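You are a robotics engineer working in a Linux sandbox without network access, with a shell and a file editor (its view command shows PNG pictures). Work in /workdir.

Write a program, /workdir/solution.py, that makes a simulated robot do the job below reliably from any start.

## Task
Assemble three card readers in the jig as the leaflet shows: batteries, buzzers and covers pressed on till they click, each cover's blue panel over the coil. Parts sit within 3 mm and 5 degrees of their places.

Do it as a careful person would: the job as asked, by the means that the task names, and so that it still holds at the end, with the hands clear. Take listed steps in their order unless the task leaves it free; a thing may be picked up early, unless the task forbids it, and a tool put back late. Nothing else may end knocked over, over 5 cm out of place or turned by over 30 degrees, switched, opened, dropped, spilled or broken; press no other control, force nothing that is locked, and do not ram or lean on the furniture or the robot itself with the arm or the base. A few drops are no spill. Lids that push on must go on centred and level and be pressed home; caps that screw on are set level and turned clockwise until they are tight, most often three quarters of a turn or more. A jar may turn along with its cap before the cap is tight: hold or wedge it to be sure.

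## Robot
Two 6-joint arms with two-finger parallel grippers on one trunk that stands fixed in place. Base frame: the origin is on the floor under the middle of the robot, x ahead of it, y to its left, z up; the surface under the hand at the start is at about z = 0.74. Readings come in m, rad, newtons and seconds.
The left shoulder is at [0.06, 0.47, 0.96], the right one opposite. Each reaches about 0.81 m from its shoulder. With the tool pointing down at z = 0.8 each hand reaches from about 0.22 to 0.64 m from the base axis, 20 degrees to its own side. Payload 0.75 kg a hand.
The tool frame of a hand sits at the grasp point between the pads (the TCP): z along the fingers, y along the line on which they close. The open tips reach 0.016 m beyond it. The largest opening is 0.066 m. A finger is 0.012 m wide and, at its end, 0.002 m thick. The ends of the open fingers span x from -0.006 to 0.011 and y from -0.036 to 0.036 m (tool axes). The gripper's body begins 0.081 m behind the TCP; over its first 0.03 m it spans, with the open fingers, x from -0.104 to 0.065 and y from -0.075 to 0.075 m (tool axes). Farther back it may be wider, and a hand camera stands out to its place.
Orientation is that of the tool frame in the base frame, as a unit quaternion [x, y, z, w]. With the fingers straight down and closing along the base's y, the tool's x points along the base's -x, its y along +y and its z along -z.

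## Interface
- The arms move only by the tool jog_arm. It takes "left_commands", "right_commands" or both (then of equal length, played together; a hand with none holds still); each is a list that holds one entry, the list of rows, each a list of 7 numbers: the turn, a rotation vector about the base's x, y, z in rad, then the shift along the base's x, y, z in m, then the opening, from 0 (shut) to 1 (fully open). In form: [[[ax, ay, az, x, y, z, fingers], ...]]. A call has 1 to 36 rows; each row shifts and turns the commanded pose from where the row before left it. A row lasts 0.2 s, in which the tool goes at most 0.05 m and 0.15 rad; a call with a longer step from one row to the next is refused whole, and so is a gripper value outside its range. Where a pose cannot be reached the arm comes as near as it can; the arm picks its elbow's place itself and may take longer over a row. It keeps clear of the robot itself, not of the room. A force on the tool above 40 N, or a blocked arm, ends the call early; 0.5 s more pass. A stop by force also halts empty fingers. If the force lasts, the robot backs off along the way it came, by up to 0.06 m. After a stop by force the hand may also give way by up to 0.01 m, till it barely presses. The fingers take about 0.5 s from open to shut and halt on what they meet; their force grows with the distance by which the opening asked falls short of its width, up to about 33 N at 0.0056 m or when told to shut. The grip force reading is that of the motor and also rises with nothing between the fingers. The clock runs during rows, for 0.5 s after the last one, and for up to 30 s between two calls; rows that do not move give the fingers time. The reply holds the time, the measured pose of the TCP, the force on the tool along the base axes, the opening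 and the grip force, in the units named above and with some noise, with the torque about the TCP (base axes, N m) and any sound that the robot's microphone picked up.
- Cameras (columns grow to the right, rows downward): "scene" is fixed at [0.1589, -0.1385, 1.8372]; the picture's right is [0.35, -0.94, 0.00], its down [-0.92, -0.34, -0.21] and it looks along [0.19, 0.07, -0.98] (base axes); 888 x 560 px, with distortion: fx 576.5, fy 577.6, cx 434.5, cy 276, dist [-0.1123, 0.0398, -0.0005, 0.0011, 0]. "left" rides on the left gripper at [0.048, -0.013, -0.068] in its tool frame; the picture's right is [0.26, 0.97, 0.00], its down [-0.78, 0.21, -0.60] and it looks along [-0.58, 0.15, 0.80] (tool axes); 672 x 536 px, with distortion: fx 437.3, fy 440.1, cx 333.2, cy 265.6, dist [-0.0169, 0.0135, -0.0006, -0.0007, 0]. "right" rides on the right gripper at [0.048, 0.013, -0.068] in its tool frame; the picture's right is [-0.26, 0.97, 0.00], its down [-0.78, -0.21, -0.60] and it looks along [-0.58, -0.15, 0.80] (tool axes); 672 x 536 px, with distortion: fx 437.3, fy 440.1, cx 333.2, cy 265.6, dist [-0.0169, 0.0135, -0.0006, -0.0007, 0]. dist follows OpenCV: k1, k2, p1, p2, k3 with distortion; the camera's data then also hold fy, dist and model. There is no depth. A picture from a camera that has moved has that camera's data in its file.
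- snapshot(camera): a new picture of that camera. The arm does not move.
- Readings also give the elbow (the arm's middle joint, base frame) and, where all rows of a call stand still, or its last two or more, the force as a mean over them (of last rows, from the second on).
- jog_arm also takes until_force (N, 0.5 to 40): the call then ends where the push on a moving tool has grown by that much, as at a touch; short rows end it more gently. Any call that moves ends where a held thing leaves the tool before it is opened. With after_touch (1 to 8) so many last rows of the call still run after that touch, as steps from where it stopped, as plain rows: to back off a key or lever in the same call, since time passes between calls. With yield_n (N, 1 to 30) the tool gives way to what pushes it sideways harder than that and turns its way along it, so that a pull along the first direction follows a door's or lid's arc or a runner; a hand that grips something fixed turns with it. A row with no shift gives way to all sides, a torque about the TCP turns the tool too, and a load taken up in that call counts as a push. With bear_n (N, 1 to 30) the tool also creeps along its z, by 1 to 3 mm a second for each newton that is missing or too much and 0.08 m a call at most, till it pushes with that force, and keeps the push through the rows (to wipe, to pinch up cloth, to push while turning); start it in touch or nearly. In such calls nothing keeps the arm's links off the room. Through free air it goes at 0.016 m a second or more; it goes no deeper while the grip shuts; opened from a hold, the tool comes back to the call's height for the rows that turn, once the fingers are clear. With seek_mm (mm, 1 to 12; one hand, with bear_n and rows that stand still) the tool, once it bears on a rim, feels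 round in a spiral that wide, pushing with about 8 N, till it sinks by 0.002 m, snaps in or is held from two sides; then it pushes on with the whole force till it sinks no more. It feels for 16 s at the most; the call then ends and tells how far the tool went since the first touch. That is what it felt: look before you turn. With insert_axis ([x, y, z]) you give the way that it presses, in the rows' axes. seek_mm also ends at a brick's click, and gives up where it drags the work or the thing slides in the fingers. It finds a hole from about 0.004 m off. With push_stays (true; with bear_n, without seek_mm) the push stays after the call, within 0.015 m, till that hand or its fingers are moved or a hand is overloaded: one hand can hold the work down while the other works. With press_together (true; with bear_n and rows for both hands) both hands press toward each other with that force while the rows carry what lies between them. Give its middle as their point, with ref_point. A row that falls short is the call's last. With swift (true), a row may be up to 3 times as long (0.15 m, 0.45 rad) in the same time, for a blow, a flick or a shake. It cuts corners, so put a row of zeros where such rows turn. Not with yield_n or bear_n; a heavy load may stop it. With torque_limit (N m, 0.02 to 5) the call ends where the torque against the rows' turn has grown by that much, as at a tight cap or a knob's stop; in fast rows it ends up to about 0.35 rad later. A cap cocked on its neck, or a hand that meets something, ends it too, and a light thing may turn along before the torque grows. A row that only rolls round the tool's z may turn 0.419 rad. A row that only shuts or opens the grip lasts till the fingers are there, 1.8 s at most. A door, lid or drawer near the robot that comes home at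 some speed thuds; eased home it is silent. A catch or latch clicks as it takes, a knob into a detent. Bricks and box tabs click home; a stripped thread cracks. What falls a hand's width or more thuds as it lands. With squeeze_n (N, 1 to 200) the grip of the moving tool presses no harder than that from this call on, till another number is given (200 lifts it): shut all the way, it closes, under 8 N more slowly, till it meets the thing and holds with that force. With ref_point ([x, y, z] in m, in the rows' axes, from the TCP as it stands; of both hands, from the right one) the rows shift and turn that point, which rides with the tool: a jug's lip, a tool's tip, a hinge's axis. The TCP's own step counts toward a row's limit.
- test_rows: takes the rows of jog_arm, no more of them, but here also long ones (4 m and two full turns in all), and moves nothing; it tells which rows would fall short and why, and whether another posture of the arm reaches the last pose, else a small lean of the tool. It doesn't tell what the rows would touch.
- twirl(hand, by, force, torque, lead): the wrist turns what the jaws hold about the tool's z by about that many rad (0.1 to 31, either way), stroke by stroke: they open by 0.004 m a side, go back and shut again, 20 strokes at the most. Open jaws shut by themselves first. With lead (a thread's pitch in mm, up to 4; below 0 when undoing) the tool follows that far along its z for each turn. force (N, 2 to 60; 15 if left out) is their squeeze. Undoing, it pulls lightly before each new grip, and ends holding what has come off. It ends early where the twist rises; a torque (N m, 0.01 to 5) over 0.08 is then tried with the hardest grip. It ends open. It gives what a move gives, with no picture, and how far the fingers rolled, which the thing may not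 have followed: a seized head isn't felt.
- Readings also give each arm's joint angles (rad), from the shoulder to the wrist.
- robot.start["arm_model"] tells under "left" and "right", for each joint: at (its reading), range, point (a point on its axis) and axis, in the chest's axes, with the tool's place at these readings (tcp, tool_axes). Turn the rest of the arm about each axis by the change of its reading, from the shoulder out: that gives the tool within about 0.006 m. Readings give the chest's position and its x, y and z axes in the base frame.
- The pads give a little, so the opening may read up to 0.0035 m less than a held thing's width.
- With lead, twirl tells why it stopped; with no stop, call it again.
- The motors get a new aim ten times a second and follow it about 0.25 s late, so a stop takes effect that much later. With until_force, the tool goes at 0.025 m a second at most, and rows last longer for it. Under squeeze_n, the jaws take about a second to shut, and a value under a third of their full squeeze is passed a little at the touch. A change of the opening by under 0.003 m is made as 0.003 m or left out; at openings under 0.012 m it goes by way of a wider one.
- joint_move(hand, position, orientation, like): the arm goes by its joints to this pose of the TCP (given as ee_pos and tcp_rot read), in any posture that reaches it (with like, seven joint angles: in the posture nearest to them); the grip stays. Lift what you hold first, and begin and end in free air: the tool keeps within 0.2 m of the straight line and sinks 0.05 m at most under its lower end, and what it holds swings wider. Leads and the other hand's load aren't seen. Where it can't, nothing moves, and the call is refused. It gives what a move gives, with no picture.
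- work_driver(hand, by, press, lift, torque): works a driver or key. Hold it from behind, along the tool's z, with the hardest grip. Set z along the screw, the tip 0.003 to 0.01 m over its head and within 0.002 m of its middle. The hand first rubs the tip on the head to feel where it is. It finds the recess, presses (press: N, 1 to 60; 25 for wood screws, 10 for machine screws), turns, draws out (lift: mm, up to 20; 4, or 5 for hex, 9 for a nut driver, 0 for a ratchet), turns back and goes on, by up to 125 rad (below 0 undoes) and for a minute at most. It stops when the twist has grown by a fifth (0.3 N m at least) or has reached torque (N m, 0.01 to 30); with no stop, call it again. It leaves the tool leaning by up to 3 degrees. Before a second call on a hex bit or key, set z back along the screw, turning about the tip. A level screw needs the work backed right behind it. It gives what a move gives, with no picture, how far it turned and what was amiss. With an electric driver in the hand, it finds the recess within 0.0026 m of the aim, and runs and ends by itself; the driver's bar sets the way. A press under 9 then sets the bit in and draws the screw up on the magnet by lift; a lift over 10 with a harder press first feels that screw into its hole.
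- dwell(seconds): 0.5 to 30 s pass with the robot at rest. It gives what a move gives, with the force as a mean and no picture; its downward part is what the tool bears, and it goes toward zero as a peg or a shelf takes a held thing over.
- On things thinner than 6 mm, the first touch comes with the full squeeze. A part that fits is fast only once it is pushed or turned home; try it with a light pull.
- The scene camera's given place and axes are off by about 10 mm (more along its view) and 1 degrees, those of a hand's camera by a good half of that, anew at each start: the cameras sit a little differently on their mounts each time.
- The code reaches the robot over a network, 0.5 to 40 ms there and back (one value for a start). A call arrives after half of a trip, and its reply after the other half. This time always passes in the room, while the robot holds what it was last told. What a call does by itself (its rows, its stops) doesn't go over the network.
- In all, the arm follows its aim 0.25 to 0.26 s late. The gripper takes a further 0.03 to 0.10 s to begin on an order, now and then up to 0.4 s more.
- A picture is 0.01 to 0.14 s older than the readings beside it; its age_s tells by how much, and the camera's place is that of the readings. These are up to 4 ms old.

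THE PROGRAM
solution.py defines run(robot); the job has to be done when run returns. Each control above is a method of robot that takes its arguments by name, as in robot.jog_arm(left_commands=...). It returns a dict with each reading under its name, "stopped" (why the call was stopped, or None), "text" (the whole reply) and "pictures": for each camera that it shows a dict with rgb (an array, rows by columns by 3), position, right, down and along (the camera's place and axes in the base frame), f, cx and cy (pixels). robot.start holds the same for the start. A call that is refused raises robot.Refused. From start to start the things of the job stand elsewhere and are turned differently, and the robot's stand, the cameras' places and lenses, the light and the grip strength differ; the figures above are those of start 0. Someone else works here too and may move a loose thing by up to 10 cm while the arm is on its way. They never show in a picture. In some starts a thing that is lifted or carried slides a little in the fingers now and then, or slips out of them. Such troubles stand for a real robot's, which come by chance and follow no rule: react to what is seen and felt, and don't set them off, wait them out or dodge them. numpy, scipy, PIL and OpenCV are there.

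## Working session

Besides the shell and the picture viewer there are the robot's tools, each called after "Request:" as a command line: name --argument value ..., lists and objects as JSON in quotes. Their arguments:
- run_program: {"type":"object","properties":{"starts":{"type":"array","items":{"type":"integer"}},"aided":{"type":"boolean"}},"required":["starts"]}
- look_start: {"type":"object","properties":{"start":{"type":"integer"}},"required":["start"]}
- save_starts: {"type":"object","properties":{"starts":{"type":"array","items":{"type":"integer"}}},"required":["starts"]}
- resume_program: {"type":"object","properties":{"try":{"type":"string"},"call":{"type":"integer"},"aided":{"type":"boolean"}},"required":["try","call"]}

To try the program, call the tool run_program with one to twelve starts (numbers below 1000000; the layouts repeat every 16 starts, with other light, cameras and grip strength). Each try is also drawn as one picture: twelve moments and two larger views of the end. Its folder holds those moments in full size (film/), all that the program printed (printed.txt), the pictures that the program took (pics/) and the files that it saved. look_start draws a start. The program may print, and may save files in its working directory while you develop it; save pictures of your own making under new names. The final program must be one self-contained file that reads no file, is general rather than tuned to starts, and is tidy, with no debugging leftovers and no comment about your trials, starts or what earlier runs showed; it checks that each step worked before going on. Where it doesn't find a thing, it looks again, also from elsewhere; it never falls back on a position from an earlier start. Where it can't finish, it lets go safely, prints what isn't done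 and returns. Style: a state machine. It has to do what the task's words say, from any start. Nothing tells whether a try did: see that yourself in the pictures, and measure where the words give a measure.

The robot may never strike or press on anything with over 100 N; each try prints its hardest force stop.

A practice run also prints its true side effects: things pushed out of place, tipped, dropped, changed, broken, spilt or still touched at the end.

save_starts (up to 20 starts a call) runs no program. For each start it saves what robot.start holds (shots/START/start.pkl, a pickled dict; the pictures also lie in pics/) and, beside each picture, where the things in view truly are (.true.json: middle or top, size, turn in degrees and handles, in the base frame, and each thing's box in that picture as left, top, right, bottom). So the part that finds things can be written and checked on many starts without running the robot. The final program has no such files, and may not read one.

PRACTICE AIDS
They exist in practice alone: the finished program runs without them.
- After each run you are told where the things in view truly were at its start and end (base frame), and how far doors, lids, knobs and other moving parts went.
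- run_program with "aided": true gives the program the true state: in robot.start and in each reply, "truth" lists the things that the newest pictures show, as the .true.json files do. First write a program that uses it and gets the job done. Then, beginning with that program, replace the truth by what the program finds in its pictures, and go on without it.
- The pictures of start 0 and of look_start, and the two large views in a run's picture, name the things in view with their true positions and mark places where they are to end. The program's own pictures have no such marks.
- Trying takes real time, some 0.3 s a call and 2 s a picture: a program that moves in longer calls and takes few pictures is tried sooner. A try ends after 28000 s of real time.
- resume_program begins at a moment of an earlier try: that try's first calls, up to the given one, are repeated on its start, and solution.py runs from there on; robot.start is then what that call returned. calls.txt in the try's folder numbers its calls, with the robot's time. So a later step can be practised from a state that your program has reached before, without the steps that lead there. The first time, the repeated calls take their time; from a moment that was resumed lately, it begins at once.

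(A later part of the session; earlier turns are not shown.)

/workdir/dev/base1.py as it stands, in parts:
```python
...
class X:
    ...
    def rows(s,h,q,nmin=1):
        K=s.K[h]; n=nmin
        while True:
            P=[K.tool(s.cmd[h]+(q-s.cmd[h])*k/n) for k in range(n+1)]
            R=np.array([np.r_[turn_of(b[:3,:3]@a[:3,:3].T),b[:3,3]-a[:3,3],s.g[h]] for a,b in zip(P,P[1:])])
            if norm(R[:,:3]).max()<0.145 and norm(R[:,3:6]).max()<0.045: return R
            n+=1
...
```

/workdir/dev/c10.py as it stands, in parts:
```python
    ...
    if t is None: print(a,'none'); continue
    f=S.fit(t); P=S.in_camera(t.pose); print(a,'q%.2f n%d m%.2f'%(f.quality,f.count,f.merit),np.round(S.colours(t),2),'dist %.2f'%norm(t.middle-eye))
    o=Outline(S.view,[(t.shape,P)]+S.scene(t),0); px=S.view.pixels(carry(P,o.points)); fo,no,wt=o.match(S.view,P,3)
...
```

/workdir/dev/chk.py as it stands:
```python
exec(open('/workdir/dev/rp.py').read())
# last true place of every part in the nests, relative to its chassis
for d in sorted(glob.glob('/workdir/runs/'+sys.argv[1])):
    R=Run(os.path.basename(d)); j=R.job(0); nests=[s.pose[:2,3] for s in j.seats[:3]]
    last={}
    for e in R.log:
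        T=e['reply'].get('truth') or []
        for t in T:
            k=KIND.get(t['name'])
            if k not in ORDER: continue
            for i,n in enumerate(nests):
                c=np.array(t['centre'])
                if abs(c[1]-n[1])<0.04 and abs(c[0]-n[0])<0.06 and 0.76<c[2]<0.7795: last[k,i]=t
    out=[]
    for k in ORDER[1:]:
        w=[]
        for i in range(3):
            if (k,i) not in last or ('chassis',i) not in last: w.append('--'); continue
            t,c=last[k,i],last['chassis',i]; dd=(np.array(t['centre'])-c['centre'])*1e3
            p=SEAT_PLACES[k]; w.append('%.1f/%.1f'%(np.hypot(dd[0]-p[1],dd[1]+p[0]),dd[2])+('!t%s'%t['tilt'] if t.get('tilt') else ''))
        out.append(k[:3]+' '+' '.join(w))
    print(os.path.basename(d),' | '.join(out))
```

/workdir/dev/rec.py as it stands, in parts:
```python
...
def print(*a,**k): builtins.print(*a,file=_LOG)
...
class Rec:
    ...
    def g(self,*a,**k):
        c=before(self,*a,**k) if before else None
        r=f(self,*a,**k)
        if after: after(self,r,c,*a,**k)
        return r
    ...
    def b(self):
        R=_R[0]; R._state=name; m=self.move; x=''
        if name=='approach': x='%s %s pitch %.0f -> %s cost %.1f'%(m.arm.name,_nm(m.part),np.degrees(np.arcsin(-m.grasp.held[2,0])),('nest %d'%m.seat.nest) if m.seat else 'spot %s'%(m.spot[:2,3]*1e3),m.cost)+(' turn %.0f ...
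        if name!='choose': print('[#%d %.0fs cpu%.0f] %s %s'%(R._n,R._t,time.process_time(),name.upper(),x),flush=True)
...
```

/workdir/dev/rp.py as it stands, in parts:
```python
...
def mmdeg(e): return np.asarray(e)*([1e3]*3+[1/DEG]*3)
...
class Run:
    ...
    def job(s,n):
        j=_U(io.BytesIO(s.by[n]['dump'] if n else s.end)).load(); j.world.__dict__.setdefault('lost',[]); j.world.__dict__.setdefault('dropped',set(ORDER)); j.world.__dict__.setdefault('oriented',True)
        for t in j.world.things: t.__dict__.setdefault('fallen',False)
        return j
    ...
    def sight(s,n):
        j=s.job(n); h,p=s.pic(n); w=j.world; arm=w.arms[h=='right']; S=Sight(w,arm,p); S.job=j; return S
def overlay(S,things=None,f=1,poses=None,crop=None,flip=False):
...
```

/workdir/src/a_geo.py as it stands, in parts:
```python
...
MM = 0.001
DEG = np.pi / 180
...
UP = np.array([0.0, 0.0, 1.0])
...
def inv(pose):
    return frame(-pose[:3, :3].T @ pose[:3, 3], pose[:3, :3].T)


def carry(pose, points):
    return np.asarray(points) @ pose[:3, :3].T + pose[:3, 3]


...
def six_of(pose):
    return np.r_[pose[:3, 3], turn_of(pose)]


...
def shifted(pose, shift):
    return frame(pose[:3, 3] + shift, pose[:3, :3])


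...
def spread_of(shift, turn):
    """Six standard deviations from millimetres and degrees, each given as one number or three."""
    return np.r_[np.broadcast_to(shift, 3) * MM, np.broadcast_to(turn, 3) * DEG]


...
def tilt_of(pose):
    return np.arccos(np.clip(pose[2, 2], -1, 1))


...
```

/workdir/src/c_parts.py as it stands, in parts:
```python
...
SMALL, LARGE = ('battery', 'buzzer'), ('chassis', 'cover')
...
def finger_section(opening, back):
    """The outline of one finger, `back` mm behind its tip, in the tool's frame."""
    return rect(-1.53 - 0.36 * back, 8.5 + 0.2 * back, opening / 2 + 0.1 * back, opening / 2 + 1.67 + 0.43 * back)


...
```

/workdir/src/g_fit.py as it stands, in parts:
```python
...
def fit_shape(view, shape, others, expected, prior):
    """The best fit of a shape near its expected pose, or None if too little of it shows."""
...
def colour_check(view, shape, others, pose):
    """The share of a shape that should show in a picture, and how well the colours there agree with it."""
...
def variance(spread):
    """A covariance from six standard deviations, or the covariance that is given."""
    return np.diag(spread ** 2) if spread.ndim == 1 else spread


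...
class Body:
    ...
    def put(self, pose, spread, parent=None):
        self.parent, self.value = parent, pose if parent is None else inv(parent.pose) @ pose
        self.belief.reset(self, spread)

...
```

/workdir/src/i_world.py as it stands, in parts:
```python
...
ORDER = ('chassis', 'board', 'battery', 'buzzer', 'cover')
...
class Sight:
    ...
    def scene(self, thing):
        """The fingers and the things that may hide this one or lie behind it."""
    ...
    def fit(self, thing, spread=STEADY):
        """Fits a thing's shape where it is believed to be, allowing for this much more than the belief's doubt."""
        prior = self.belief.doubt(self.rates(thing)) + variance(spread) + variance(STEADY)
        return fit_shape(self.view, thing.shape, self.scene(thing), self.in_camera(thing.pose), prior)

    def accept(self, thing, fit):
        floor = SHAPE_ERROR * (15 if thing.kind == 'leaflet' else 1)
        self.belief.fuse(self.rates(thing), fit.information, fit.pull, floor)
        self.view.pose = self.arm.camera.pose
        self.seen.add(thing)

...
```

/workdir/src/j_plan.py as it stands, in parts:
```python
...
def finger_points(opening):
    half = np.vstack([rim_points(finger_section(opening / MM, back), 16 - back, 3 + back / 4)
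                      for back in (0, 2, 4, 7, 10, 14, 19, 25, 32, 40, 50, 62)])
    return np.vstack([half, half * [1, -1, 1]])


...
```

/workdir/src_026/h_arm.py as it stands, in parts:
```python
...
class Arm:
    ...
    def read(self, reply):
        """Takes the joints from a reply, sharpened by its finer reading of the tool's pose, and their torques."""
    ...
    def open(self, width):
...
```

```bash
cd /workdir; python3 dev/chk.py '028*' | cut -c1-250; grep -nE "^\[|forget|new |unseen|: " runs/028_start181/log.txt | grep -v "look #\|held #" | cut -c1-170 | head -150
```

```text
028_start170 boa 1.4/8.0 1.0/8.0 0.0/8.0 | bat 0.5/8.0 0.5/8.0 0.5/8.0 | buz 0.5/7.0 0.5/7.0 0.5/7.0 | cov 0.0/11.0 0.0/11.0 0.0/11.0
028_start171 boa 1.0/8.0 0.0/8.0 1.0/8.0 | bat 0.5/8.0 0.5/8.0 0.5/8.0 | buz 0.5/7.0 1.2/7.0 0.5/7.0 | cov 0.0/11.0 0.0/11.0 0.0/11.0
028_start172 boa 1.4/8.0 1.0/8.0 1.0/8.0 | bat 0.5/8.0 0.5/8.0 0.5/8.0 | buz 0.5/7.0 0.5/7.0 0.5/8.0 | cov 0.0/11.0 0.0/11.0 0.0/11.0
028_start173 boa 0.0/8.0 1.0/8.0 0.0/8.0 | bat 0.5/8.0 0.5/8.0 0.5/8.0 | buz 0.5/7.0 0.5/7.0 0.5/7.0 | cov 0.0/11.0 0.0/11.0 0.0/11.0
028_start174 boa 0.0/8.0 1.0/8.0 0.0/8.0 | bat 0.5/8.0 0.5/8.0 0.5/8.0 | buz 0.5/7.0 0.5/7.0 0.5/7.0 | cov 0.0/11.0 0.0/11.0 0.0/11.0
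028_start175 boa 0.0/8.0 0.0/8.0 0.0/8.0 | bat 0.5/8.0 0.5/8.0 0.5/8.0 | buz 0.5/7.0 0.5/7.0 1.2/7.0 | cov 0.0/11.0 0.0/11.0 0.0/11.0
028_start176 boa 1.0/8.0 0.0/8.0 1.4/8.0 | bat 0.5/8.0 0.5/8.0 0.5/8.0 | buz 0.5/7.0 0.5/7.0 0.5/7.0 | cov 0.0/11.0 0.0/11.0 0.0/11.0
028_start177 boa 1.0/8.0 0.0/8.0 0.0/8.0 | bat 0.5/8.0 0.5/8.0 0.5/8.0 | buz 0.5/7.0 0.5/7.0 0.5/7.0 | cov 0.0/11.0 0.0/11.0 0.0/11.0
028_start178 boa 0.0/8.0 1.0/8.0 1.0/8.0 | bat 0.5/8.0 0.5/8.0 0.5/8.0 | buz 0.5/7.0 0.5/7.0 0.5/7.0 | cov 0.0/11.0 0.0/11.0 0.0/11.0
028_start179 boa 1.0/8.0 0.0/8.0 1.0/8.0 | bat 0.5/8.0 0.5/8.0 0.5/8.0 | buz 1.2/7.0 0.5/7.0 0.5/7.0 | cov 0.0/11.0 0.0/11.0 0.0/11.0
028_start180 boa 0.0/8.0 1.0/8.0 1.0/8.0 | bat 0.5/8.0 1.0/8.0 0.5/8.0 | buz 0.5/7.0 0.5/7.0 0.5/7.0 | cov 0.0/11.0 0.0/11.0 0.0/11.0
028_start181 boa 1.0/8.0!t1 0.0/8.0 1.0/8.0 | bat 0.5/8.0!t1 0.5/8.0 0.5/8.0 | buz 1.8/-3.0 0.5/8.0 0.5/7.0 | cov -- -- --
1:[#0 0s cpu2] TAKE_BEARINGS 
3:    new cove(500,-294) cove q1.00 s0 z-0 t0 
4:    new boar(366,68) boar q0.85 s1 z14 t0 
5:    new batt(327,-183) batt q1.00 s0 z0 t0 
6:    new batt(472,97) batt q1.00 s0 z0 t0 
7:    new batt(294,-105) batt q1.00 s1 z0 t0 
8:    new buzz(400,-118) buzz q0.96 s0 z-0 t0 
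10:[#8 17s cpu6] SURVEY 
12:    new chas(538,246) chas q0.80 s1 z0 t0 
13:    new chas(402,379) chas q0.82 s2 z-0 t0 
14:    new chas(290,100) chas q0.79 s1 z0 t0 
15:    new boar(364,225) boar q0.99 s0 z13 t0 
17:    new cove(605,-476) cove q0.99 s1 z-0 t0 
18:    new cove(417,-407) cove q1.00 s1 z0 t0 
19:    new buzz(478,-527) buzz q0.97 s0 z-0 t0 
21:    new buzz(579,-312) buzz q0.97 s0 z-0 t0 
23:    new boar(363,143) boar q0.77 s0 z14 t0 
24:[#17 35s cpu11] FIND_LEAFLET 
25:[#17 35s cpu12] PREVIEW 
27:[#19 40s cpu12] APPROACH right chas(290,101) pitch 15 -> nest 1 cost 0.3
29:[#21 44s cpu13] GRIP 
38:[#35 56s cpu14] BRING 
39:[#36 60s cpu14] INSERT 
49:[#56 76s cpu14] INSPECT 
52:[#57 76s cpu16] PREVIEW 
54:[#60 87s cpu16] APPROACH left chas(400,380) pitch -35 -> nest 0 cost 1.1
56:[#62 94s cpu16] GRIP 
65:[#81 110s cpu17] BRING 
66:[#82 117s cpu17] INSERT 
78:[#105 137s cpu18] INSPECT 
81:[#106 137s cpu21] APPROACH left chas(537,250) pitch 0 -> spot [330.0 -30.0] cost 6.0
83:[#108 145s cpu21] GRIP 
92:[#125 159s cpu22] BRING 
93:[#126 165s cpu22] SET_DOWN 
101:[#138 175s cpu24] PREVIEW 
103:[#141 185s cpu24] APPROACH right chas(330,-30) pitch 0 -> nest 2 cost 0.0
105:[#143 191s cpu24] GRIP 
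115:[#162 207s cpu25] BRING 
116:[#163 214s cpu25] INSERT 
129:[#191 237s cpu26] INSPECT 
132:[#192 237s cpu27] APPROACH right boar(363,67) pitch -20 -> nest 1 cost 0.6
134:[#194 244s cpu27] GRIP 
142:[#207 255s cpu28] BRING 
143:[#208 258s cpu28] INSERT 
153:[#229 276s cpu29] INSPECT 
156:[#230 276s cpu30] APPROACH left boar(365,145) pitch 40 -> nest 0 cost 3.4
158:[#233 287s cpu30] GRIP 
167:[#251 302s cpu31] BRING 
168:[#252 305s cpu31] INSERT 
177:[#273 322s cpu31] INSPECT 
180:[#274 322s cpu34] APPROACH left boar(365,226) pitch 0 -> spot [330.0 -30.0] cost 6.0
182:[#276 328s cpu35] GRIP 
191:[#292 341s cpu35] BRING 
192:    #293 stopped in row 21 (left hand): the held thing left the tool; the commanded pose is now the measured one ['stopped in row 21 (left hand): the held thing left 
193:bring: the left arm was stopped: stopped in row 21 (left hand): the held thing left the tool; the commanded pose is now the measured one
194:[#293 346s cpu35] RECOVER 
195:    forget boar(347,5)
197:    new boar(352,21) boar q0.94 s1 z4 t1 FALLEN
198:[#298 350s cpu36] VISIT 
199:    forget boar(352,21)
201:    new boar(352,22) boar q0.86 s0 z3 t1 FALLEN
202:    forget boar(352,22)
203:    new boar(352,22) boar q0.86 s0 z3 t1 FALLEN
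205:[#301 361s cpu37] APPROACH right boar(352,22) pitch 0 -> nest 2 cost 0.0
207:[#303 365s cpu38] GRIP 
216:[#318 377s cpu38] BRING 
217:[#319 384s cpu38] INSERT 
225:[#336 399s cpu40] INSPECT 
228:[#337 399s cpu42] APPROACH right batt(327,-186) pitch 0 -> nest 1 cost 0.0
230:[#339 405s cpu43] GRIP 
239:[#354 417s cpu43] BRING 
240:[#355 420s cpu43] INSERT 
252:    #379 None ['heard: snap']
256:[#382 446s cpu46] INSPECT 
259:[#383 446s cpu48] APPROACH right batt(294,-109) pitch 0 -> nest 2 cost 0.0
261:[#385 451s cpu48] GRIP 
270:[#399 462s cpu49] BRING 
271:[#400 464s cpu49] INSERT 
279:    #420 None ['heard: snap']
283:[#423 486s cpu51] INSPECT 
286:[#424 486s cpu53] APPROACH left batt(468,95) pitch -20 -> nest 0 cost 0.3
288:[#427 496s cpu53] GRIP 
300:[#447 513s cpu54] BRING 
301:[#448 521s cpu54] INSERT 
308:    #462 None ['heard: snap']
312:[#465 537s cpu55] INSPECT 
313:    unseen #466 chas(507,-7)
314:    unseen #466 jig(506,-97)
315:    unseen #466 chas(507,-7)
316:    unseen #466 boar(530,-7)
319:[#466 537s cpu56] APPROACH right buzz(400,-120) pitch 0 -> nest 1 cost 0.3
321:[#469 546s cpu57] GRIP 
331:[#487 562s cpu58] BRING 
332:[#488 564s cpu58] INSERT 
333:    unseen #489 chas(508,-7)
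341:    #505 None ['heard: snap']
343:    #506 None ['heard: pop']
346:[#508 584s cpu60] INSPECT 
347:    unseen #509 chas(508,-6)
350:[#509 584s cpu62] APPROACH right buzz(478,-526) pitch 0 -> nest 2 cost 0.3
352:[#511 589s cpu62] GRIP 
362:[#529 605s cpu62] BRING 
363:[#530 608s cpu62] INSERT 
367:    unseen #537 buzz(474,-108)
373:    #548 None ['heard: snap']
377:[#551 628s cpu64] INSPECT 
380:[#552 628s cpu65] APPROACH right buzz(580,-310) pitch -20 -> nest 0 cost 0.7
382:[#555 637s cpu66] GRIP 
385:    #563 None ['heard: thud']
393:[#572 651s cpu66] BRING 
394:[#573 654s cpu66] INSERT 
395:    unseen #574 boar(530,-7)
396:    unseen #574 batt(478,6)
397:    unseen #574 buzz(474,-108)
401:    unseen #580 boar(530,-7)
402:    unseen #580 batt(478,6)
403:    unseen #580 batt(476,-83)
410:[#591 670s cpu67] INSPECT 
411:    unseen #592 chas(507,-6)
412:    unseen #592 chas(507,-6)
413:    unseen #592 boar(530,-7)
414:    unseen #592 batt(478,6)
417:[#592 670s cpu68] PRESS 
435:[#622 703s cpu68] INSPECT 
436:    unseen #623 chas(507,-6)
437:    unseen #623 buzz(474,-20)
438:    unseen #625 chas(507,-6)
439:    unseen #625 chas(507,-6)
440:    unseen #625 batt(478,6)
443:[#625 704s cpu70] PRESS 
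444:press: no room to press on the buzzer
445:[#625 704s cpu70] RECOVER 
446:[#625 704s cpu70] INSPECT 
447:    unseen #626 chas(507,-6)
448:    unseen #626 buzz(475,-19)
449:    unseen #628 chas(507,-6)
450:    unseen #628 buzz(475,-19)
451:    unseen #630 chas(507,-6)
452:    unseen #630 buzz(475,-19)
453:    forget buzz(475,-19)
454:inspect: the buzzer of reader 1 does not show in its place
455:[#631 710s cpu71] RECOVER 
456:    unseen #632 buzz(474,-108)
458:[#632 710s cpu73] SEARCH 
459:    unseen #634 chas(507,-6)
460:    unseen #634 boar(529,-7)
461:    unseen #634 batt(478,6)
463:    new buzz(471,-21) buzz q0.98 s1 z24 t2 FALLEN
464:[#634 718s cpu77] VISIT 
465:    forget buzz(471,-21)
```

View /workdir/runs/028_start181/film.png

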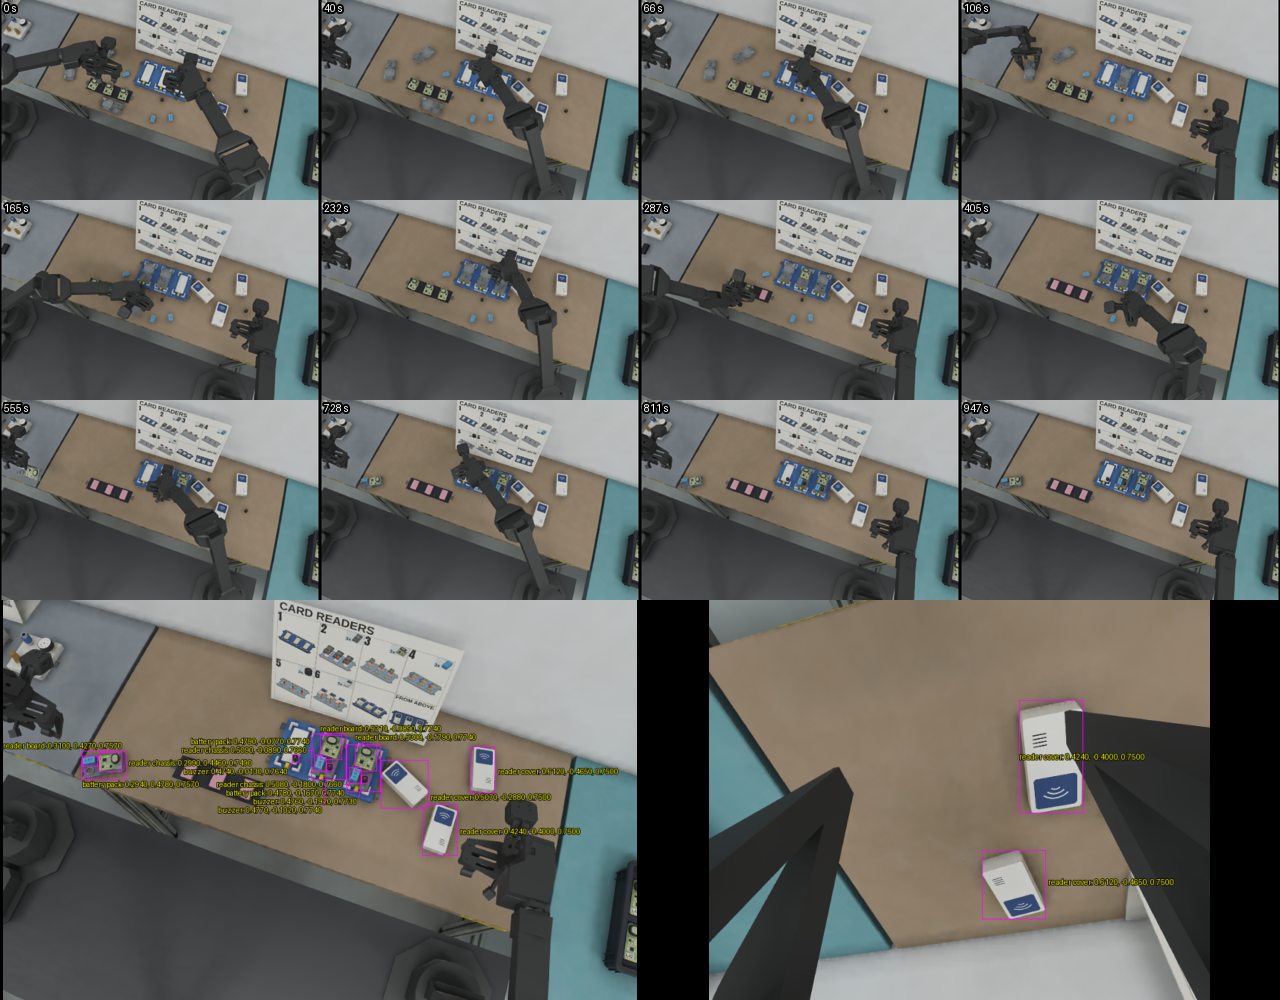

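```bash
cd /workdir; export OMP_NUM_THREADS=1 OPENBLAS_NUM_THREADS=1; sed -n 286,322p runs/028_start181/log.txt | cut -c1-200; python3 - <<'E'
exec(open('/workdir/dev/rp.py').read())
R=Run('028_start181')
for n in list(range(455,470))+[562,563]:
    e=R.by[n]; r=e['reply']; a=e['args']
    if e['kind']=='jog_arm':
        h='left' if 'left_commands' in a else 'right'; rows=np.array(a[h+'_commands'][0]); print(n,h,len(rows),'grip %.1f'%(rows[-1,6]*66),'w %.1f'%(r['left_gripper_width']*1e3),'gf',r['left_grip_force'],np.round(np.array(r['left_ee_pos'])*1e3,1),r['left_force'],r.get('heard'))
    else: print(n,e['kind'])
E
cat dev/z9.py; python3 dev/z9.py 3 028_start181:449 028_start181:453 028_start181:466
```

```text
[#424 486s cpu53] APPROACH left batt(468,95) pitch -20 -> nest 0 cost 0.3
    look #427 l: batt q1.00 s1
[#427 496s cpu53] GRIP 
    line [-0.3  1.3 -1.6  0.3  0.2  0.0]
    lower 3 h-0.5 [-1.1  1.1  0.5  0.1 -0.0 -0.0]
    line [ 1.9 -1.7  2.0 -0.1 -0.2 -0.0]
    lower 1 h-1.0 [ 1.0 -2.7  1.0 -0.1 -0.2 -0.1]
    line [-0.7 -0.8  1.1 -0.2 -0.1  0.1]
    lower 1 h0.7 [ 0.7 -0.3 -0.7 -0.2 -0.1  0.1]
    lower 4 h-0.7 [ 0.8 -1.5  0.7 -0.3 -0.2  0.3]
    open 0.0 -> 30.8
    line [-0.1  1.3 -1.6  0.1 -0.2  0.2]
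    held #447 q0.86 n99 s1 [ 0.2  0.3  0.2  0.5  0.8 -0.2]
    look #447 l: batt q0.86 s1
[#447 513s cpu54] BRING 
[#448 521s cpu54] INSERT 
    look #449 l: jig q0.87 s3, chas q0.62 s0, boar q0.84 s0
    line [ 0.4 -1.4  2.8 -0.3 -0.3  0.1]
    lower 1 h-1.4 [ 0.5 -0.9  1.4 -0.4 -0.2  0.0]
    look #454 l: jig q0.84 s4, boar q0.86 s1
    lower 6 h3.1 [-1.1  0.4 -3.1 -0.2 -0.1 -0.2]
    lean 7 [-0.2  0.9  1.6] [-6.3  4.3 11.4] b10 [0.0 0.0]
    #462 None ['heard: snap']
    lean 11 [-0.6  0.6  0.4] [ 2.3 -3.6 14.0] b11 [0.4 0.1]
    lean 0 [-0.1  0.3  0.9] [-1.8  0.4 -1.0] b-3 [0.0 0.0]
    line [ 0.2  0.3 -0.6 -0.2 -0.1  0.5]
[#465 537s cpu55] INSPECT 
    unseen #466 chas(507,-7)
    unseen #466 jig(506,-97)
    unseen #466 chas(507,-7)
    unseen #466 boar(530,-7)
    look #466 l: batt q0.56 s1
    offset [ 0.3  1.1 -4.6 -2.4 -1.8 -0.8]
[#466 537s cpu56] APPROACH right buzz(400,-120) pitch 0 -> nest 1 cost 0.3
    look #469 r: jig q0.64 s1, chas q0.66 s2, boar q0.87 s1, buzz q0.98 s0
[#469 546s cpu57] GRIP 
    line [-0.5 -1.3 -0.8 -0.0  0.0 -0.0]
455 left 1 grip 0.0 w 30.8 gf 32.3 [474.9  22.4 787.1] [-4.8, 6.2, 2.6] None
456 left 1 grip 0.0 w 30.8 gf 31.6 [475.9  22.2 786.3] [1.4, -1.9, 2.8] None
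457 left 1 grip 0.0 w 30.8 gf 32.0 [476.6  23.4 783.4] [-2.5, 1.5, 2.7] None
458 left 1 grip 0.0 w 30.8 gf 32.4 [477.5  22.4 783.2] [2.1, -1.2, 5.7] None
459 left 1 grip 0.0 w 30.8 gf 31.8 [477.5  22.2 783.2] [-4.2, 4.6, 7.1] None
460 left 1 grip 0.0 w 30.8 gf 32.4 [477.5  22.1 783.2] [4.1, -3.0, 5.6] None
461 left 5 grip 0.0 w 30.8 gf 32.4 [477.3  22.5 783.5] [-6.3, 4.3, 11.4] None
462 left 3 grip 0.0 w 30.8 gf 32.0 [477.   22.8 782.4] [2.3, -3.6, 14.0] snap
463 left 8 grip 0.0 w 30.8 gf 32.1 [476.7  22.6 782.5] [-1.8, 0.4, -1.0] None
464 left 1 grip 36.0 w 36.1 gf 0.3 [477.7  22.7 783.4] [-5.1, 5.1, -2.0] None
465 left 6 grip 36.0 w 35.9 gf 0.3 [477.7  23.3 817.3] [1.5, -2.1, -5.8] None
466 snapshot
467 left 21 grip 36.0 w 36.1 gf 0.1 [273.2 479.8 970.6] [4.9, -0.2, -0.5] None
468 right 15 grip 28.0 w 36.1 gf 0.3 [272.6 479.9 970.2] [2.7, -0.7, -1.1] None
469 snapshot
562 right 3 grip 24.0 w 36.3 gf 2.0 [270.9 480.4 970.2] [0.9, 0.4, -1.0] None
563 right 4 grip 24.0 w 35.9 gf 0.1 [271.  480.4 970.2] [0.8, -0.3, -1.3] thud
exec(open('/workdir/dev/rp.py').read())
ims=[]
for a in sys.argv[2:]:
    r,n=a.split(':'); im=Run(r).pic(int(n))[1]['rgb'][:,:,::-1].copy(); cv2.putText(im,a,(5,25),0,0.7,(0,0,255),2); ims.append(im)
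grid(ims,int(sys.argv[1]),'z9.png',w=500)Traceback (most recent call last):
  File "/workdir/dev/z9.py", line 4, in <module>
    r,n=a.split(':'); im=Run(r).pic(int(n))[1]['rgb'][:,:,::-1].copy(); cv2.putText(im,a,(5,25),0,0.7,(0,0,255),2); ims.append(im)
                         ~~~~~~~~~~^^^^^^^^
  File "<string>", line 20, in pic
KeyError: 'camera'
```

View /workdir/v/z9.png

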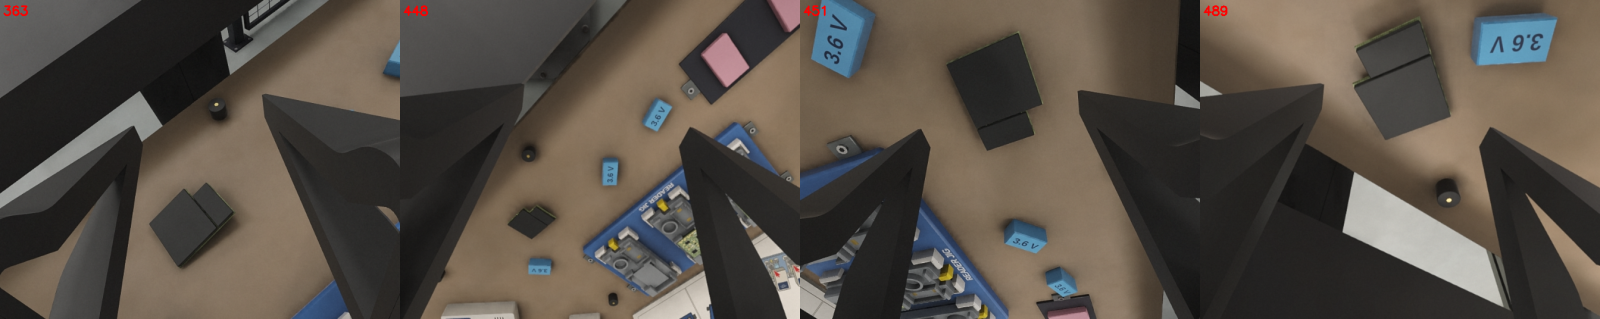

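```bash
cd /workdir; export OMP_NUM_THREADS=1 OPENBLAS_NUM_THREADS=1; sed -i 's/w=500/w=660/' dev/z9.py; python3 dev/z9.py 2 028_start181:454 028_start181:466
```

```text
(no output)
```

View /workdir/v/z9.png

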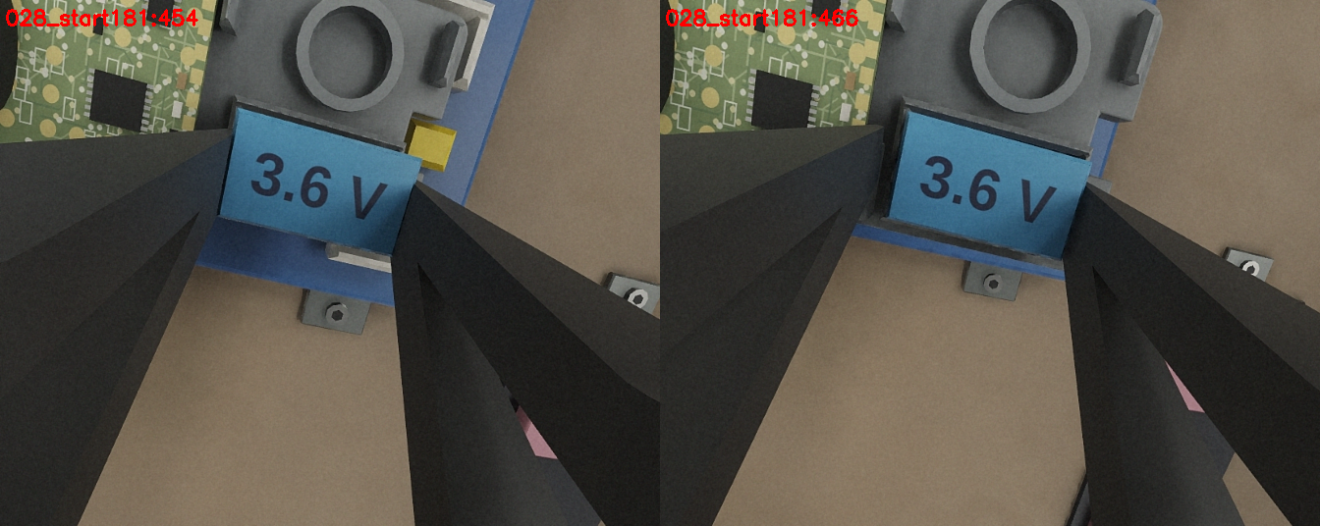

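```bash
cd /workdir; export OMP_NUM_THREADS=1 OPENBLAS_NUM_THREADS=1; cat > dev/w1.py <<'E'
exec(open('/workdir/dev/rp.py').read())
R=Run('028_start181')
S=R.sight(454); arm=S.arm; w=S.world; b=arm.held
def tips(T,op):
    p=np.vstack([np.c_[finger_section(op,0)*[1,s],np.full(4,16)] for s in(1,-1)])*MM; return np.round(carry(T,p)*1e3,1)
print('held: tips in battery frame\n',tips(inv(b.value),32))
S=R.sight(466); arm=S.arm; w=S.world; seat=S.job.move.seat; c=seat.base; p=seat.part
c.put(shifted(c.pose,0.034*UP),spread_of(3,3))
w.things.remove(w.jig)
for t in [t for t in w.things if t.parent is c]+[c]:
    f=S.fit(t,spread_of(1,2)); print(t.kind,'q%.2f n%d'%(f.quality,f.count)); S.accept(t,f)
print('tips in chassis frame\n',tips(inv(c.pose)@arm.pose,36.1)); print(mmdeg(six_of(inv(w.jig.pose)@c.pose)))
print('tips in battery frame\n',tips(inv(p.pose)@arm.pose,36.1))
cv2.imwrite('/workdir/v/z9.png',overlay(S,[c,p],f=2))
E
python3 dev/w1.py
```

```text
held: tips in battery frame
 [[ -3.8 -16.3   5.7]
 [  5.6 -16.2   9.3]
 [  5.6 -17.9   9.3]
 [ -3.8 -18.    5.8]
 [ -3.9  15.7   5.5]
 [  5.5  15.8   9. ]
 [  5.5  17.4   9. ]
 [ -3.9  17.4   5.5]]
battery q0.93 n98
board q0.84 n95
chassis q0.57 n423
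tips in chassis frame
 [[-16.6 -45.9  14.6]
 [ -7.2 -46.   18.1]
 [ -7.2 -47.7  18. ]
 [-16.6 -47.5  14.5]
 [-16.4  -9.8  15.7]
 [ -7.  -10.   19.2]
 [ -7.   -8.3  19.3]
 [-16.4  -8.1  15.8]]
[-90.788  -2.296  50.885  -2.43    0.295  -0.182]
tips in battery frame
 [[ -3.7 -16.3   6.6]
 [  5.7 -16.2  10.1]
 [  5.7 -17.9  10.2]
 [ -3.7 -18.    6.7]
 [ -3.9  19.8   6.3]
 [  5.5  19.9   9.8]
 [  5.4  21.5   9.8]
 [ -4.   21.5   6.3]]
```

View /workdir/v/z9.png

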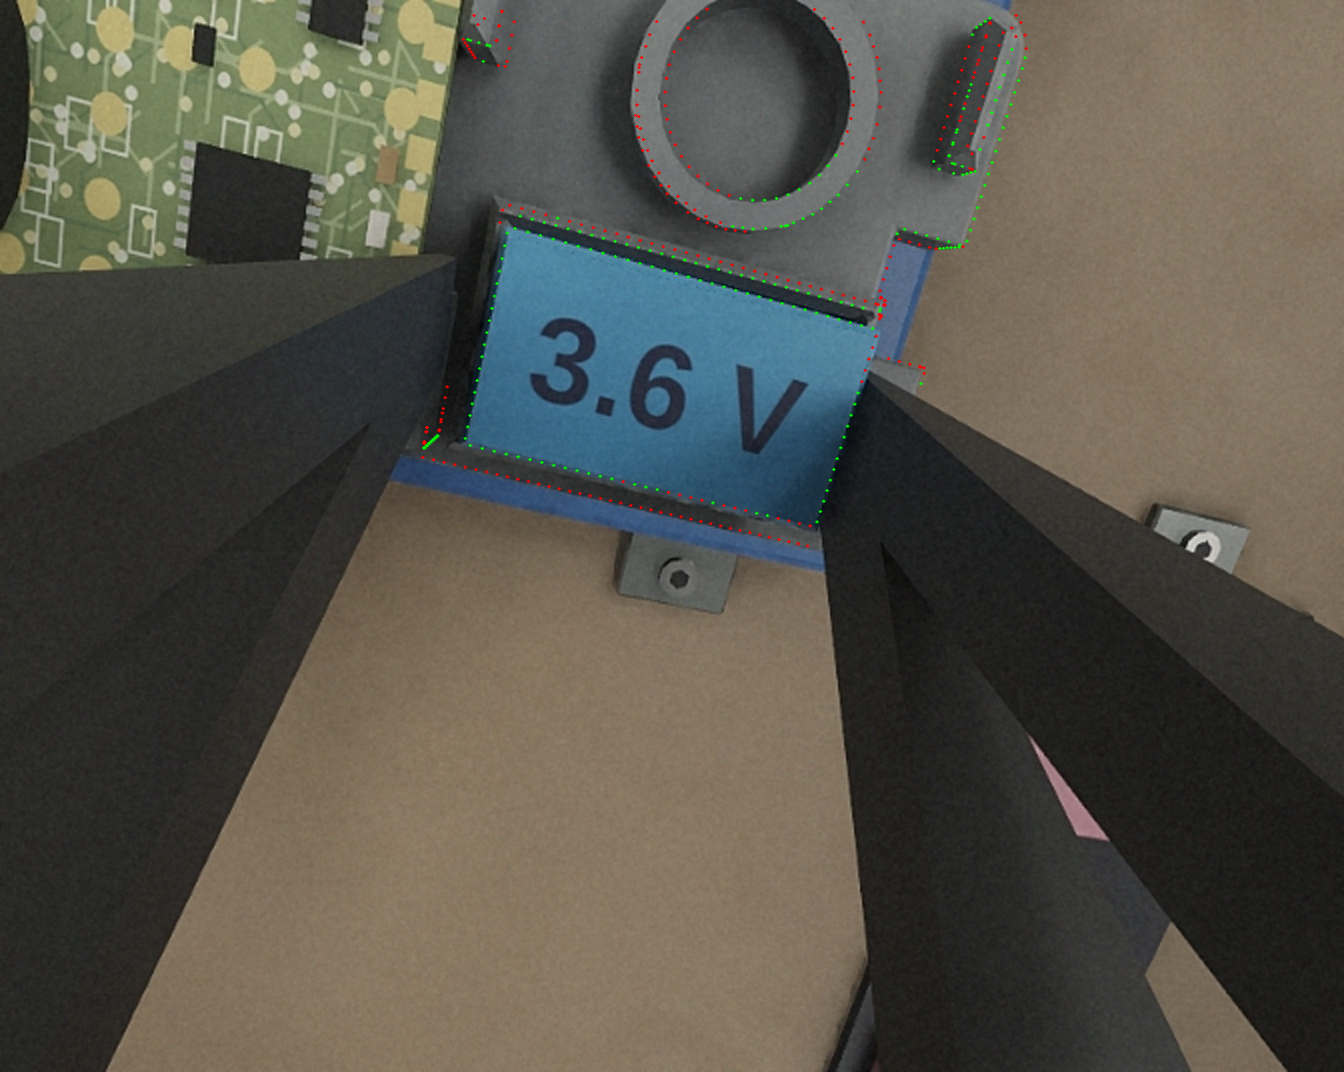

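```bash
cd /workdir; export OMP_NUM_THREADS=1 OPENBLAS_NUM_THREADS=1; cat > dev/w2.py <<'E'
exec(open('/workdir/dev/rp.py').read())
from multiprocessing import Pool
def one(d):
    name=os.path.basename(d); R=Run(name); out=[]; L=R.log; i=0
    while i<len(L):
        if L[i]['state']!='insert': i+=1; continue
        k=i
        while k<len(L) and L[k]['state']=='insert': k+=1
        snaps=[e['n'] for e in L[i:k] if e['kind']=='snapshot']; m=k
        while m<len(L) and L[m]['state'] in('inspect','press'): m+=1
        if snaps:
            j=R.job(snaps[-1]); mv=j.move; p=mv.part
            if p.kind in SMALL and isinstance(p.parent,Arm):
                tip=carry(inv(p.value),finger_points(mv.grasp.width))[:,2].min()
                out.append((p.kind,round(mv.grasp.width*1e3),tip*1e3,180-tilt_of(inv(p.value))/DEG,any('snap' in str(e['reply'].get('heard')) for e in L[i:k]),any(e['state']=='press' for e in L[k:m]),any('snap' in str(e['reply'].get('heard')) for e in L[k:m]),len(snaps),m-k,name,snaps[-1]))
        i=k
    return out
ds=[d for p in sys.argv[1:] for d in sorted(glob.glob(f'/workdir/runs/{p}_*'))]
with Pool(2) as P: res=sum(P.map(one,ds,1),[])
for key in sorted({r[:2] for r in res}):
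    v=[r for r in res if r[:2]==key]; t=np.array([r[2] for r in v])
    print(key,len(v),'tip',np.percentile(t,[0,2,10,25,50,75,90,100]).round(1),'lean',np.percentile([r[3] for r in v],[10,50,90]).round(),'held click %.2f'%np.mean([r[4] for r in v]),'pressed',sum(r[5] for r in v),'ok',sum(r[5] and r[6] for r in v),'retries',sum(r[7]>2 for r in v))
    for r in v:
        if r[2]<5.8 or not r[4]: print('    tip %.1f lean %.0f'%r[2:4],*r[4:])
E
python3 dev/w2.py 023 024 025 026 028; grep -h -A2 "INSPECT" runs/02[3-68]*/log.txt | grep -c "unseen.*chas"; grep -h "INSPECT" runs/02[3-68]*/log.txt | wc -l; grep -h "heard: pop" runs/02[3-68]*/log.txt | wc -l
```

```text
('battery', 18) 11 tip [3.4 3.5 3.7 5.9 6.2 6.7 7.6 8.1] lean [ 5. 33. 34.] held click 0.82 pressed 2 ok 2 retries 0
    tip 3.7 lean 33 False True True 2 20 025_start148 566
    tip 3.4 lean 33 False True True 2 18 026_start164 589
('battery', 32) 163 tip [ 3.8  4.6  5.5  6.1  6.6  7.3  7.8 10.3] lean [ 0.  5. 25.] held click 0.98 pressed 3 ok 3 retries 1
    tip 5.1 lean 15 True False False 2 1 023_start124 482
    tip 4.7 lean 17 True False False 2 1 023_start129 461
    tip 5.5 lean 0 True False False 2 1 023_start134 424
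    tip 5.7 lean 4 True False False 2 1 023_start135 402
    tip 4.6 lean 22 False True True 2 20 023_start135 486
    tip 5.5 lean 5 True False False 2 1 024_start136 304
    tip 4.6 lean 1 True False False 2 1 024_start140 447
    tip 5.5 lean 0 True False False 2 1 024_start142 456
    tip 5.8 lean 10 True False False 2 1 024_start143 416
    tip 5.6 lean 5 True False False 2 1 024_start146 397
    tip 5.7 lean 11 True False False 2 1 025_start147 570
    tip 5.6 lean 10 True False False 2 1 025_start150 571
    tip 4.6 lean 5 True False False 2 1 025_start151 461
    tip 4.3 lean 0 False True True 2 18 025_start156 492
    tip 5.3 lean 14 True False False 2 1 025_start157 503
    tip 5.3 lean 0 True False False 2 1 025_start158 475
    tip 4.8 lean 0 True False False 2 1 026_start162 429
    tip 3.8 lean 15 False True True 2 26 026_start163 432
    tip 4.7 lean 21 True False False 2 1 026_start164 540
    tip 5.3 lean 0 True False False 2 1 026_start167 503
    tip 4.7 lean 0 True False False 2 1 028_start171 488
    tip 5.2 lean 15 True False False 2 1 028_start172 532
    tip 5.7 lean 21 True False False 2 1 028_start174 901
    tip 5.1 lean 15 True False False 2 1 028_start175 496
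    tip 5.8 lean 5 True False False 2 1 028_start177 383
    tip 5.6 lean 15 True False False 2 1 028_start180 639
    tip 5.5 lean 21 True False False 2 1 028_start181 454
('buzzer', 16) 173 tip [3.6 4.8 5.7 6.4 7.  7.5 7.9 9.6] lean [ 0.  5. 25.] held click 0.97 pressed 4 ok 3 retries 10
    tip 5.1 lean 21 True False False 5 1 023_start127 653
    tip 4.1 lean 25 False False False 2 1 023_start129 608
    tip 5.3 lean 5 True False False 2 1 023_start130 458
    tip 5.7 lean 0 True False False 2 1 023_start133 483
    tip 5.5 lean 0 True False False 2 1 023_start135 555
    tip 5.8 lean 0 True False False 2 1 024_start140 535
    tip 5.4 lean 1 True False False 2 1 024_start140 574
    tip 5.3 lean 1 True False False 2 1 024_start144 633
    tip 4.3 lean 15 True False False 2 1 025_start147 767
    tip 5.0 lean 40 False True True 2 22 025_start152 551
    tip 5.7 lean 2 True False False 2 1 025_start154 536
    tip 5.2 lean 15 True False False 2 1 025_start155 748
    tip 4.9 lean 1 True False False 2 1 025_start157 610
    tip 5.8 lean 25 True False False 2 1 026_start161 602
    tip 5.4 lean 4 True False False 2 1 026_start162 576
    tip 4.8 lean 19 True False False 2 1 026_start162 656
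    tip 4.9 lean 12 True False False 2 1 028_start170 548
    tip 4.8 lean 1 True False False 2 1 028_start172 612
    tip 7.0 lean 25 False True True 2 49 028_start173 659
    tip 5.4 lean 1 True False False 2 1 028_start174 1016
    tip 3.6 lean 21 False True True 2 28 028_start175 675
    tip 5.5 lean 0 True False False 2 1 028_start181 494
    tip 6.3 lean 19 False True False 2 40 028_start181 580
347
1066
4
```

```bash
cd /workdir; export OMP_NUM_THREADS=1 OPENBLAS_NUM_THREADS=1; cat > dev/w3.py <<'E'
exec(open('/workdir/dev/rp.py').read())
from multiprocessing import Pool
def one(d):
    name=os.path.basename(d); R=Run(name); out=[]
    for a,b in zip(R.snaps,R.snaps[1:]):
        if (R.by[a]['state'],R.by[b]['state']) not in(('insert','inspect'),('set_down','set_down')): continue
        p=R.job(a).move.part
        if not isinstance(p.parent,Arm): continue
        S=R.sight(b); part=S.job.move.part
        if S.arm.held or part not in S.world.things: continue
        t=time.process_time()
        f=fit_shape(S.view,p.shape,S.scene(part)[:1],inv(S.arm.camera.value)@p.value,variance(spread_of(2,3))); g=S.fit(part)
        out.append((p.kind,f.merit if f else 0,colour_check(S.view,p.shape,S.scene(part)[:1],f.pose)[1] if f else 0,g.merit if g else 0,f.surprise if f else 0,name,b,time.process_time()-t))
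    return out
ds=[d for p in sys.argv[1:] for d in sorted(glob.glob(f'/workdir/runs/{p}_*'))]
with Pool(2) as P: res=sum(P.map(one,ds,1),[])
for k in ORDER:
    v=[r for r in res if r[0]==k]; print(k,len(v),'held merit',np.percentile([r[1] for r in v],[50,90,100]).round(2),'lying',np.percentile([r[3] for r in v],[0,10,50]).round(2),'cpu %.2f'%np.mean([r[7] for r in v]))
    for r in sorted(v,key=lambda r:-r[1])[:4]: print('    m%.2f ag%.2f lying%.2f s%.0f %s:%d'%r[1:7])
E
time python3 dev/w3.py 025 026 028
```

```text
chassis 164 held merit [0.09 0.15 0.21] lying [0.51 0.62 0.72] cpu 0.51
    m0.21 ag0.54 lying0.69 s20 026_start151:87
    m0.19 ag0.64 lying0.62 s8 026_start167:95
    m0.18 ag0.59 lying0.73 s17 025_start155:179
    m0.18 ag0.65 lying0.69 s15 025_start152:148
board 170 held merit [0.16 0.22 0.29] lying [0.65 0.86 0.93] cpu 0.17
    m0.29 ag0.37 lying0.97 s8 028_start174:507
    m0.27 ag0.36 lying0.96 s9 028_start174:670
    m0.24 ag0.36 lying0.98 s6 028_start174:802
    m0.24 ag0.36 lying0.93 s5 026_start151:285
battery 110 held merit [0.25 0.46 0.94] lying [0.5  0.79 0.92] cpu 0.09
    m0.94 ag0.77 lying0.50 s1 028_start181:466
    m0.64 ag0.43 lying0.69 s11 025_start147:590
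    m0.57 ag0.42 lying1.00 s2 025_start157:582
    m0.51 ag0.54 lying1.00 s1 028_start175:560
buzzer 106 held merit [0.14 0.25 0.38] lying [0.43 1.05 1.16] cpu 0.08
    m0.38 ag0.59 lying1.08 s2 025_start153:596
    m0.36 ag0.39 lying1.15 s3 025_start155:766
    m0.36 ag0.40 lying1.15 s1 025_start157:720
    m0.35 ag0.53 lying1.10 s3 026_start168:514
cover 133 held merit [0.18 0.26 0.35] lying [0.89 0.97 1.  ] cpu 0.17
    m0.35 ag0.66 lying1.00 s20 026_start164:978
    m0.31 ag0.63 lying0.99 s4 026_start162:724
    m0.29 ag0.68 lying0.99 s10 028_start179:707
    m0.28 ag0.68 lying1.00 s9 026_start161:660
real	1m45.921s
user	3m20.066s
sys	0m2.203s
```

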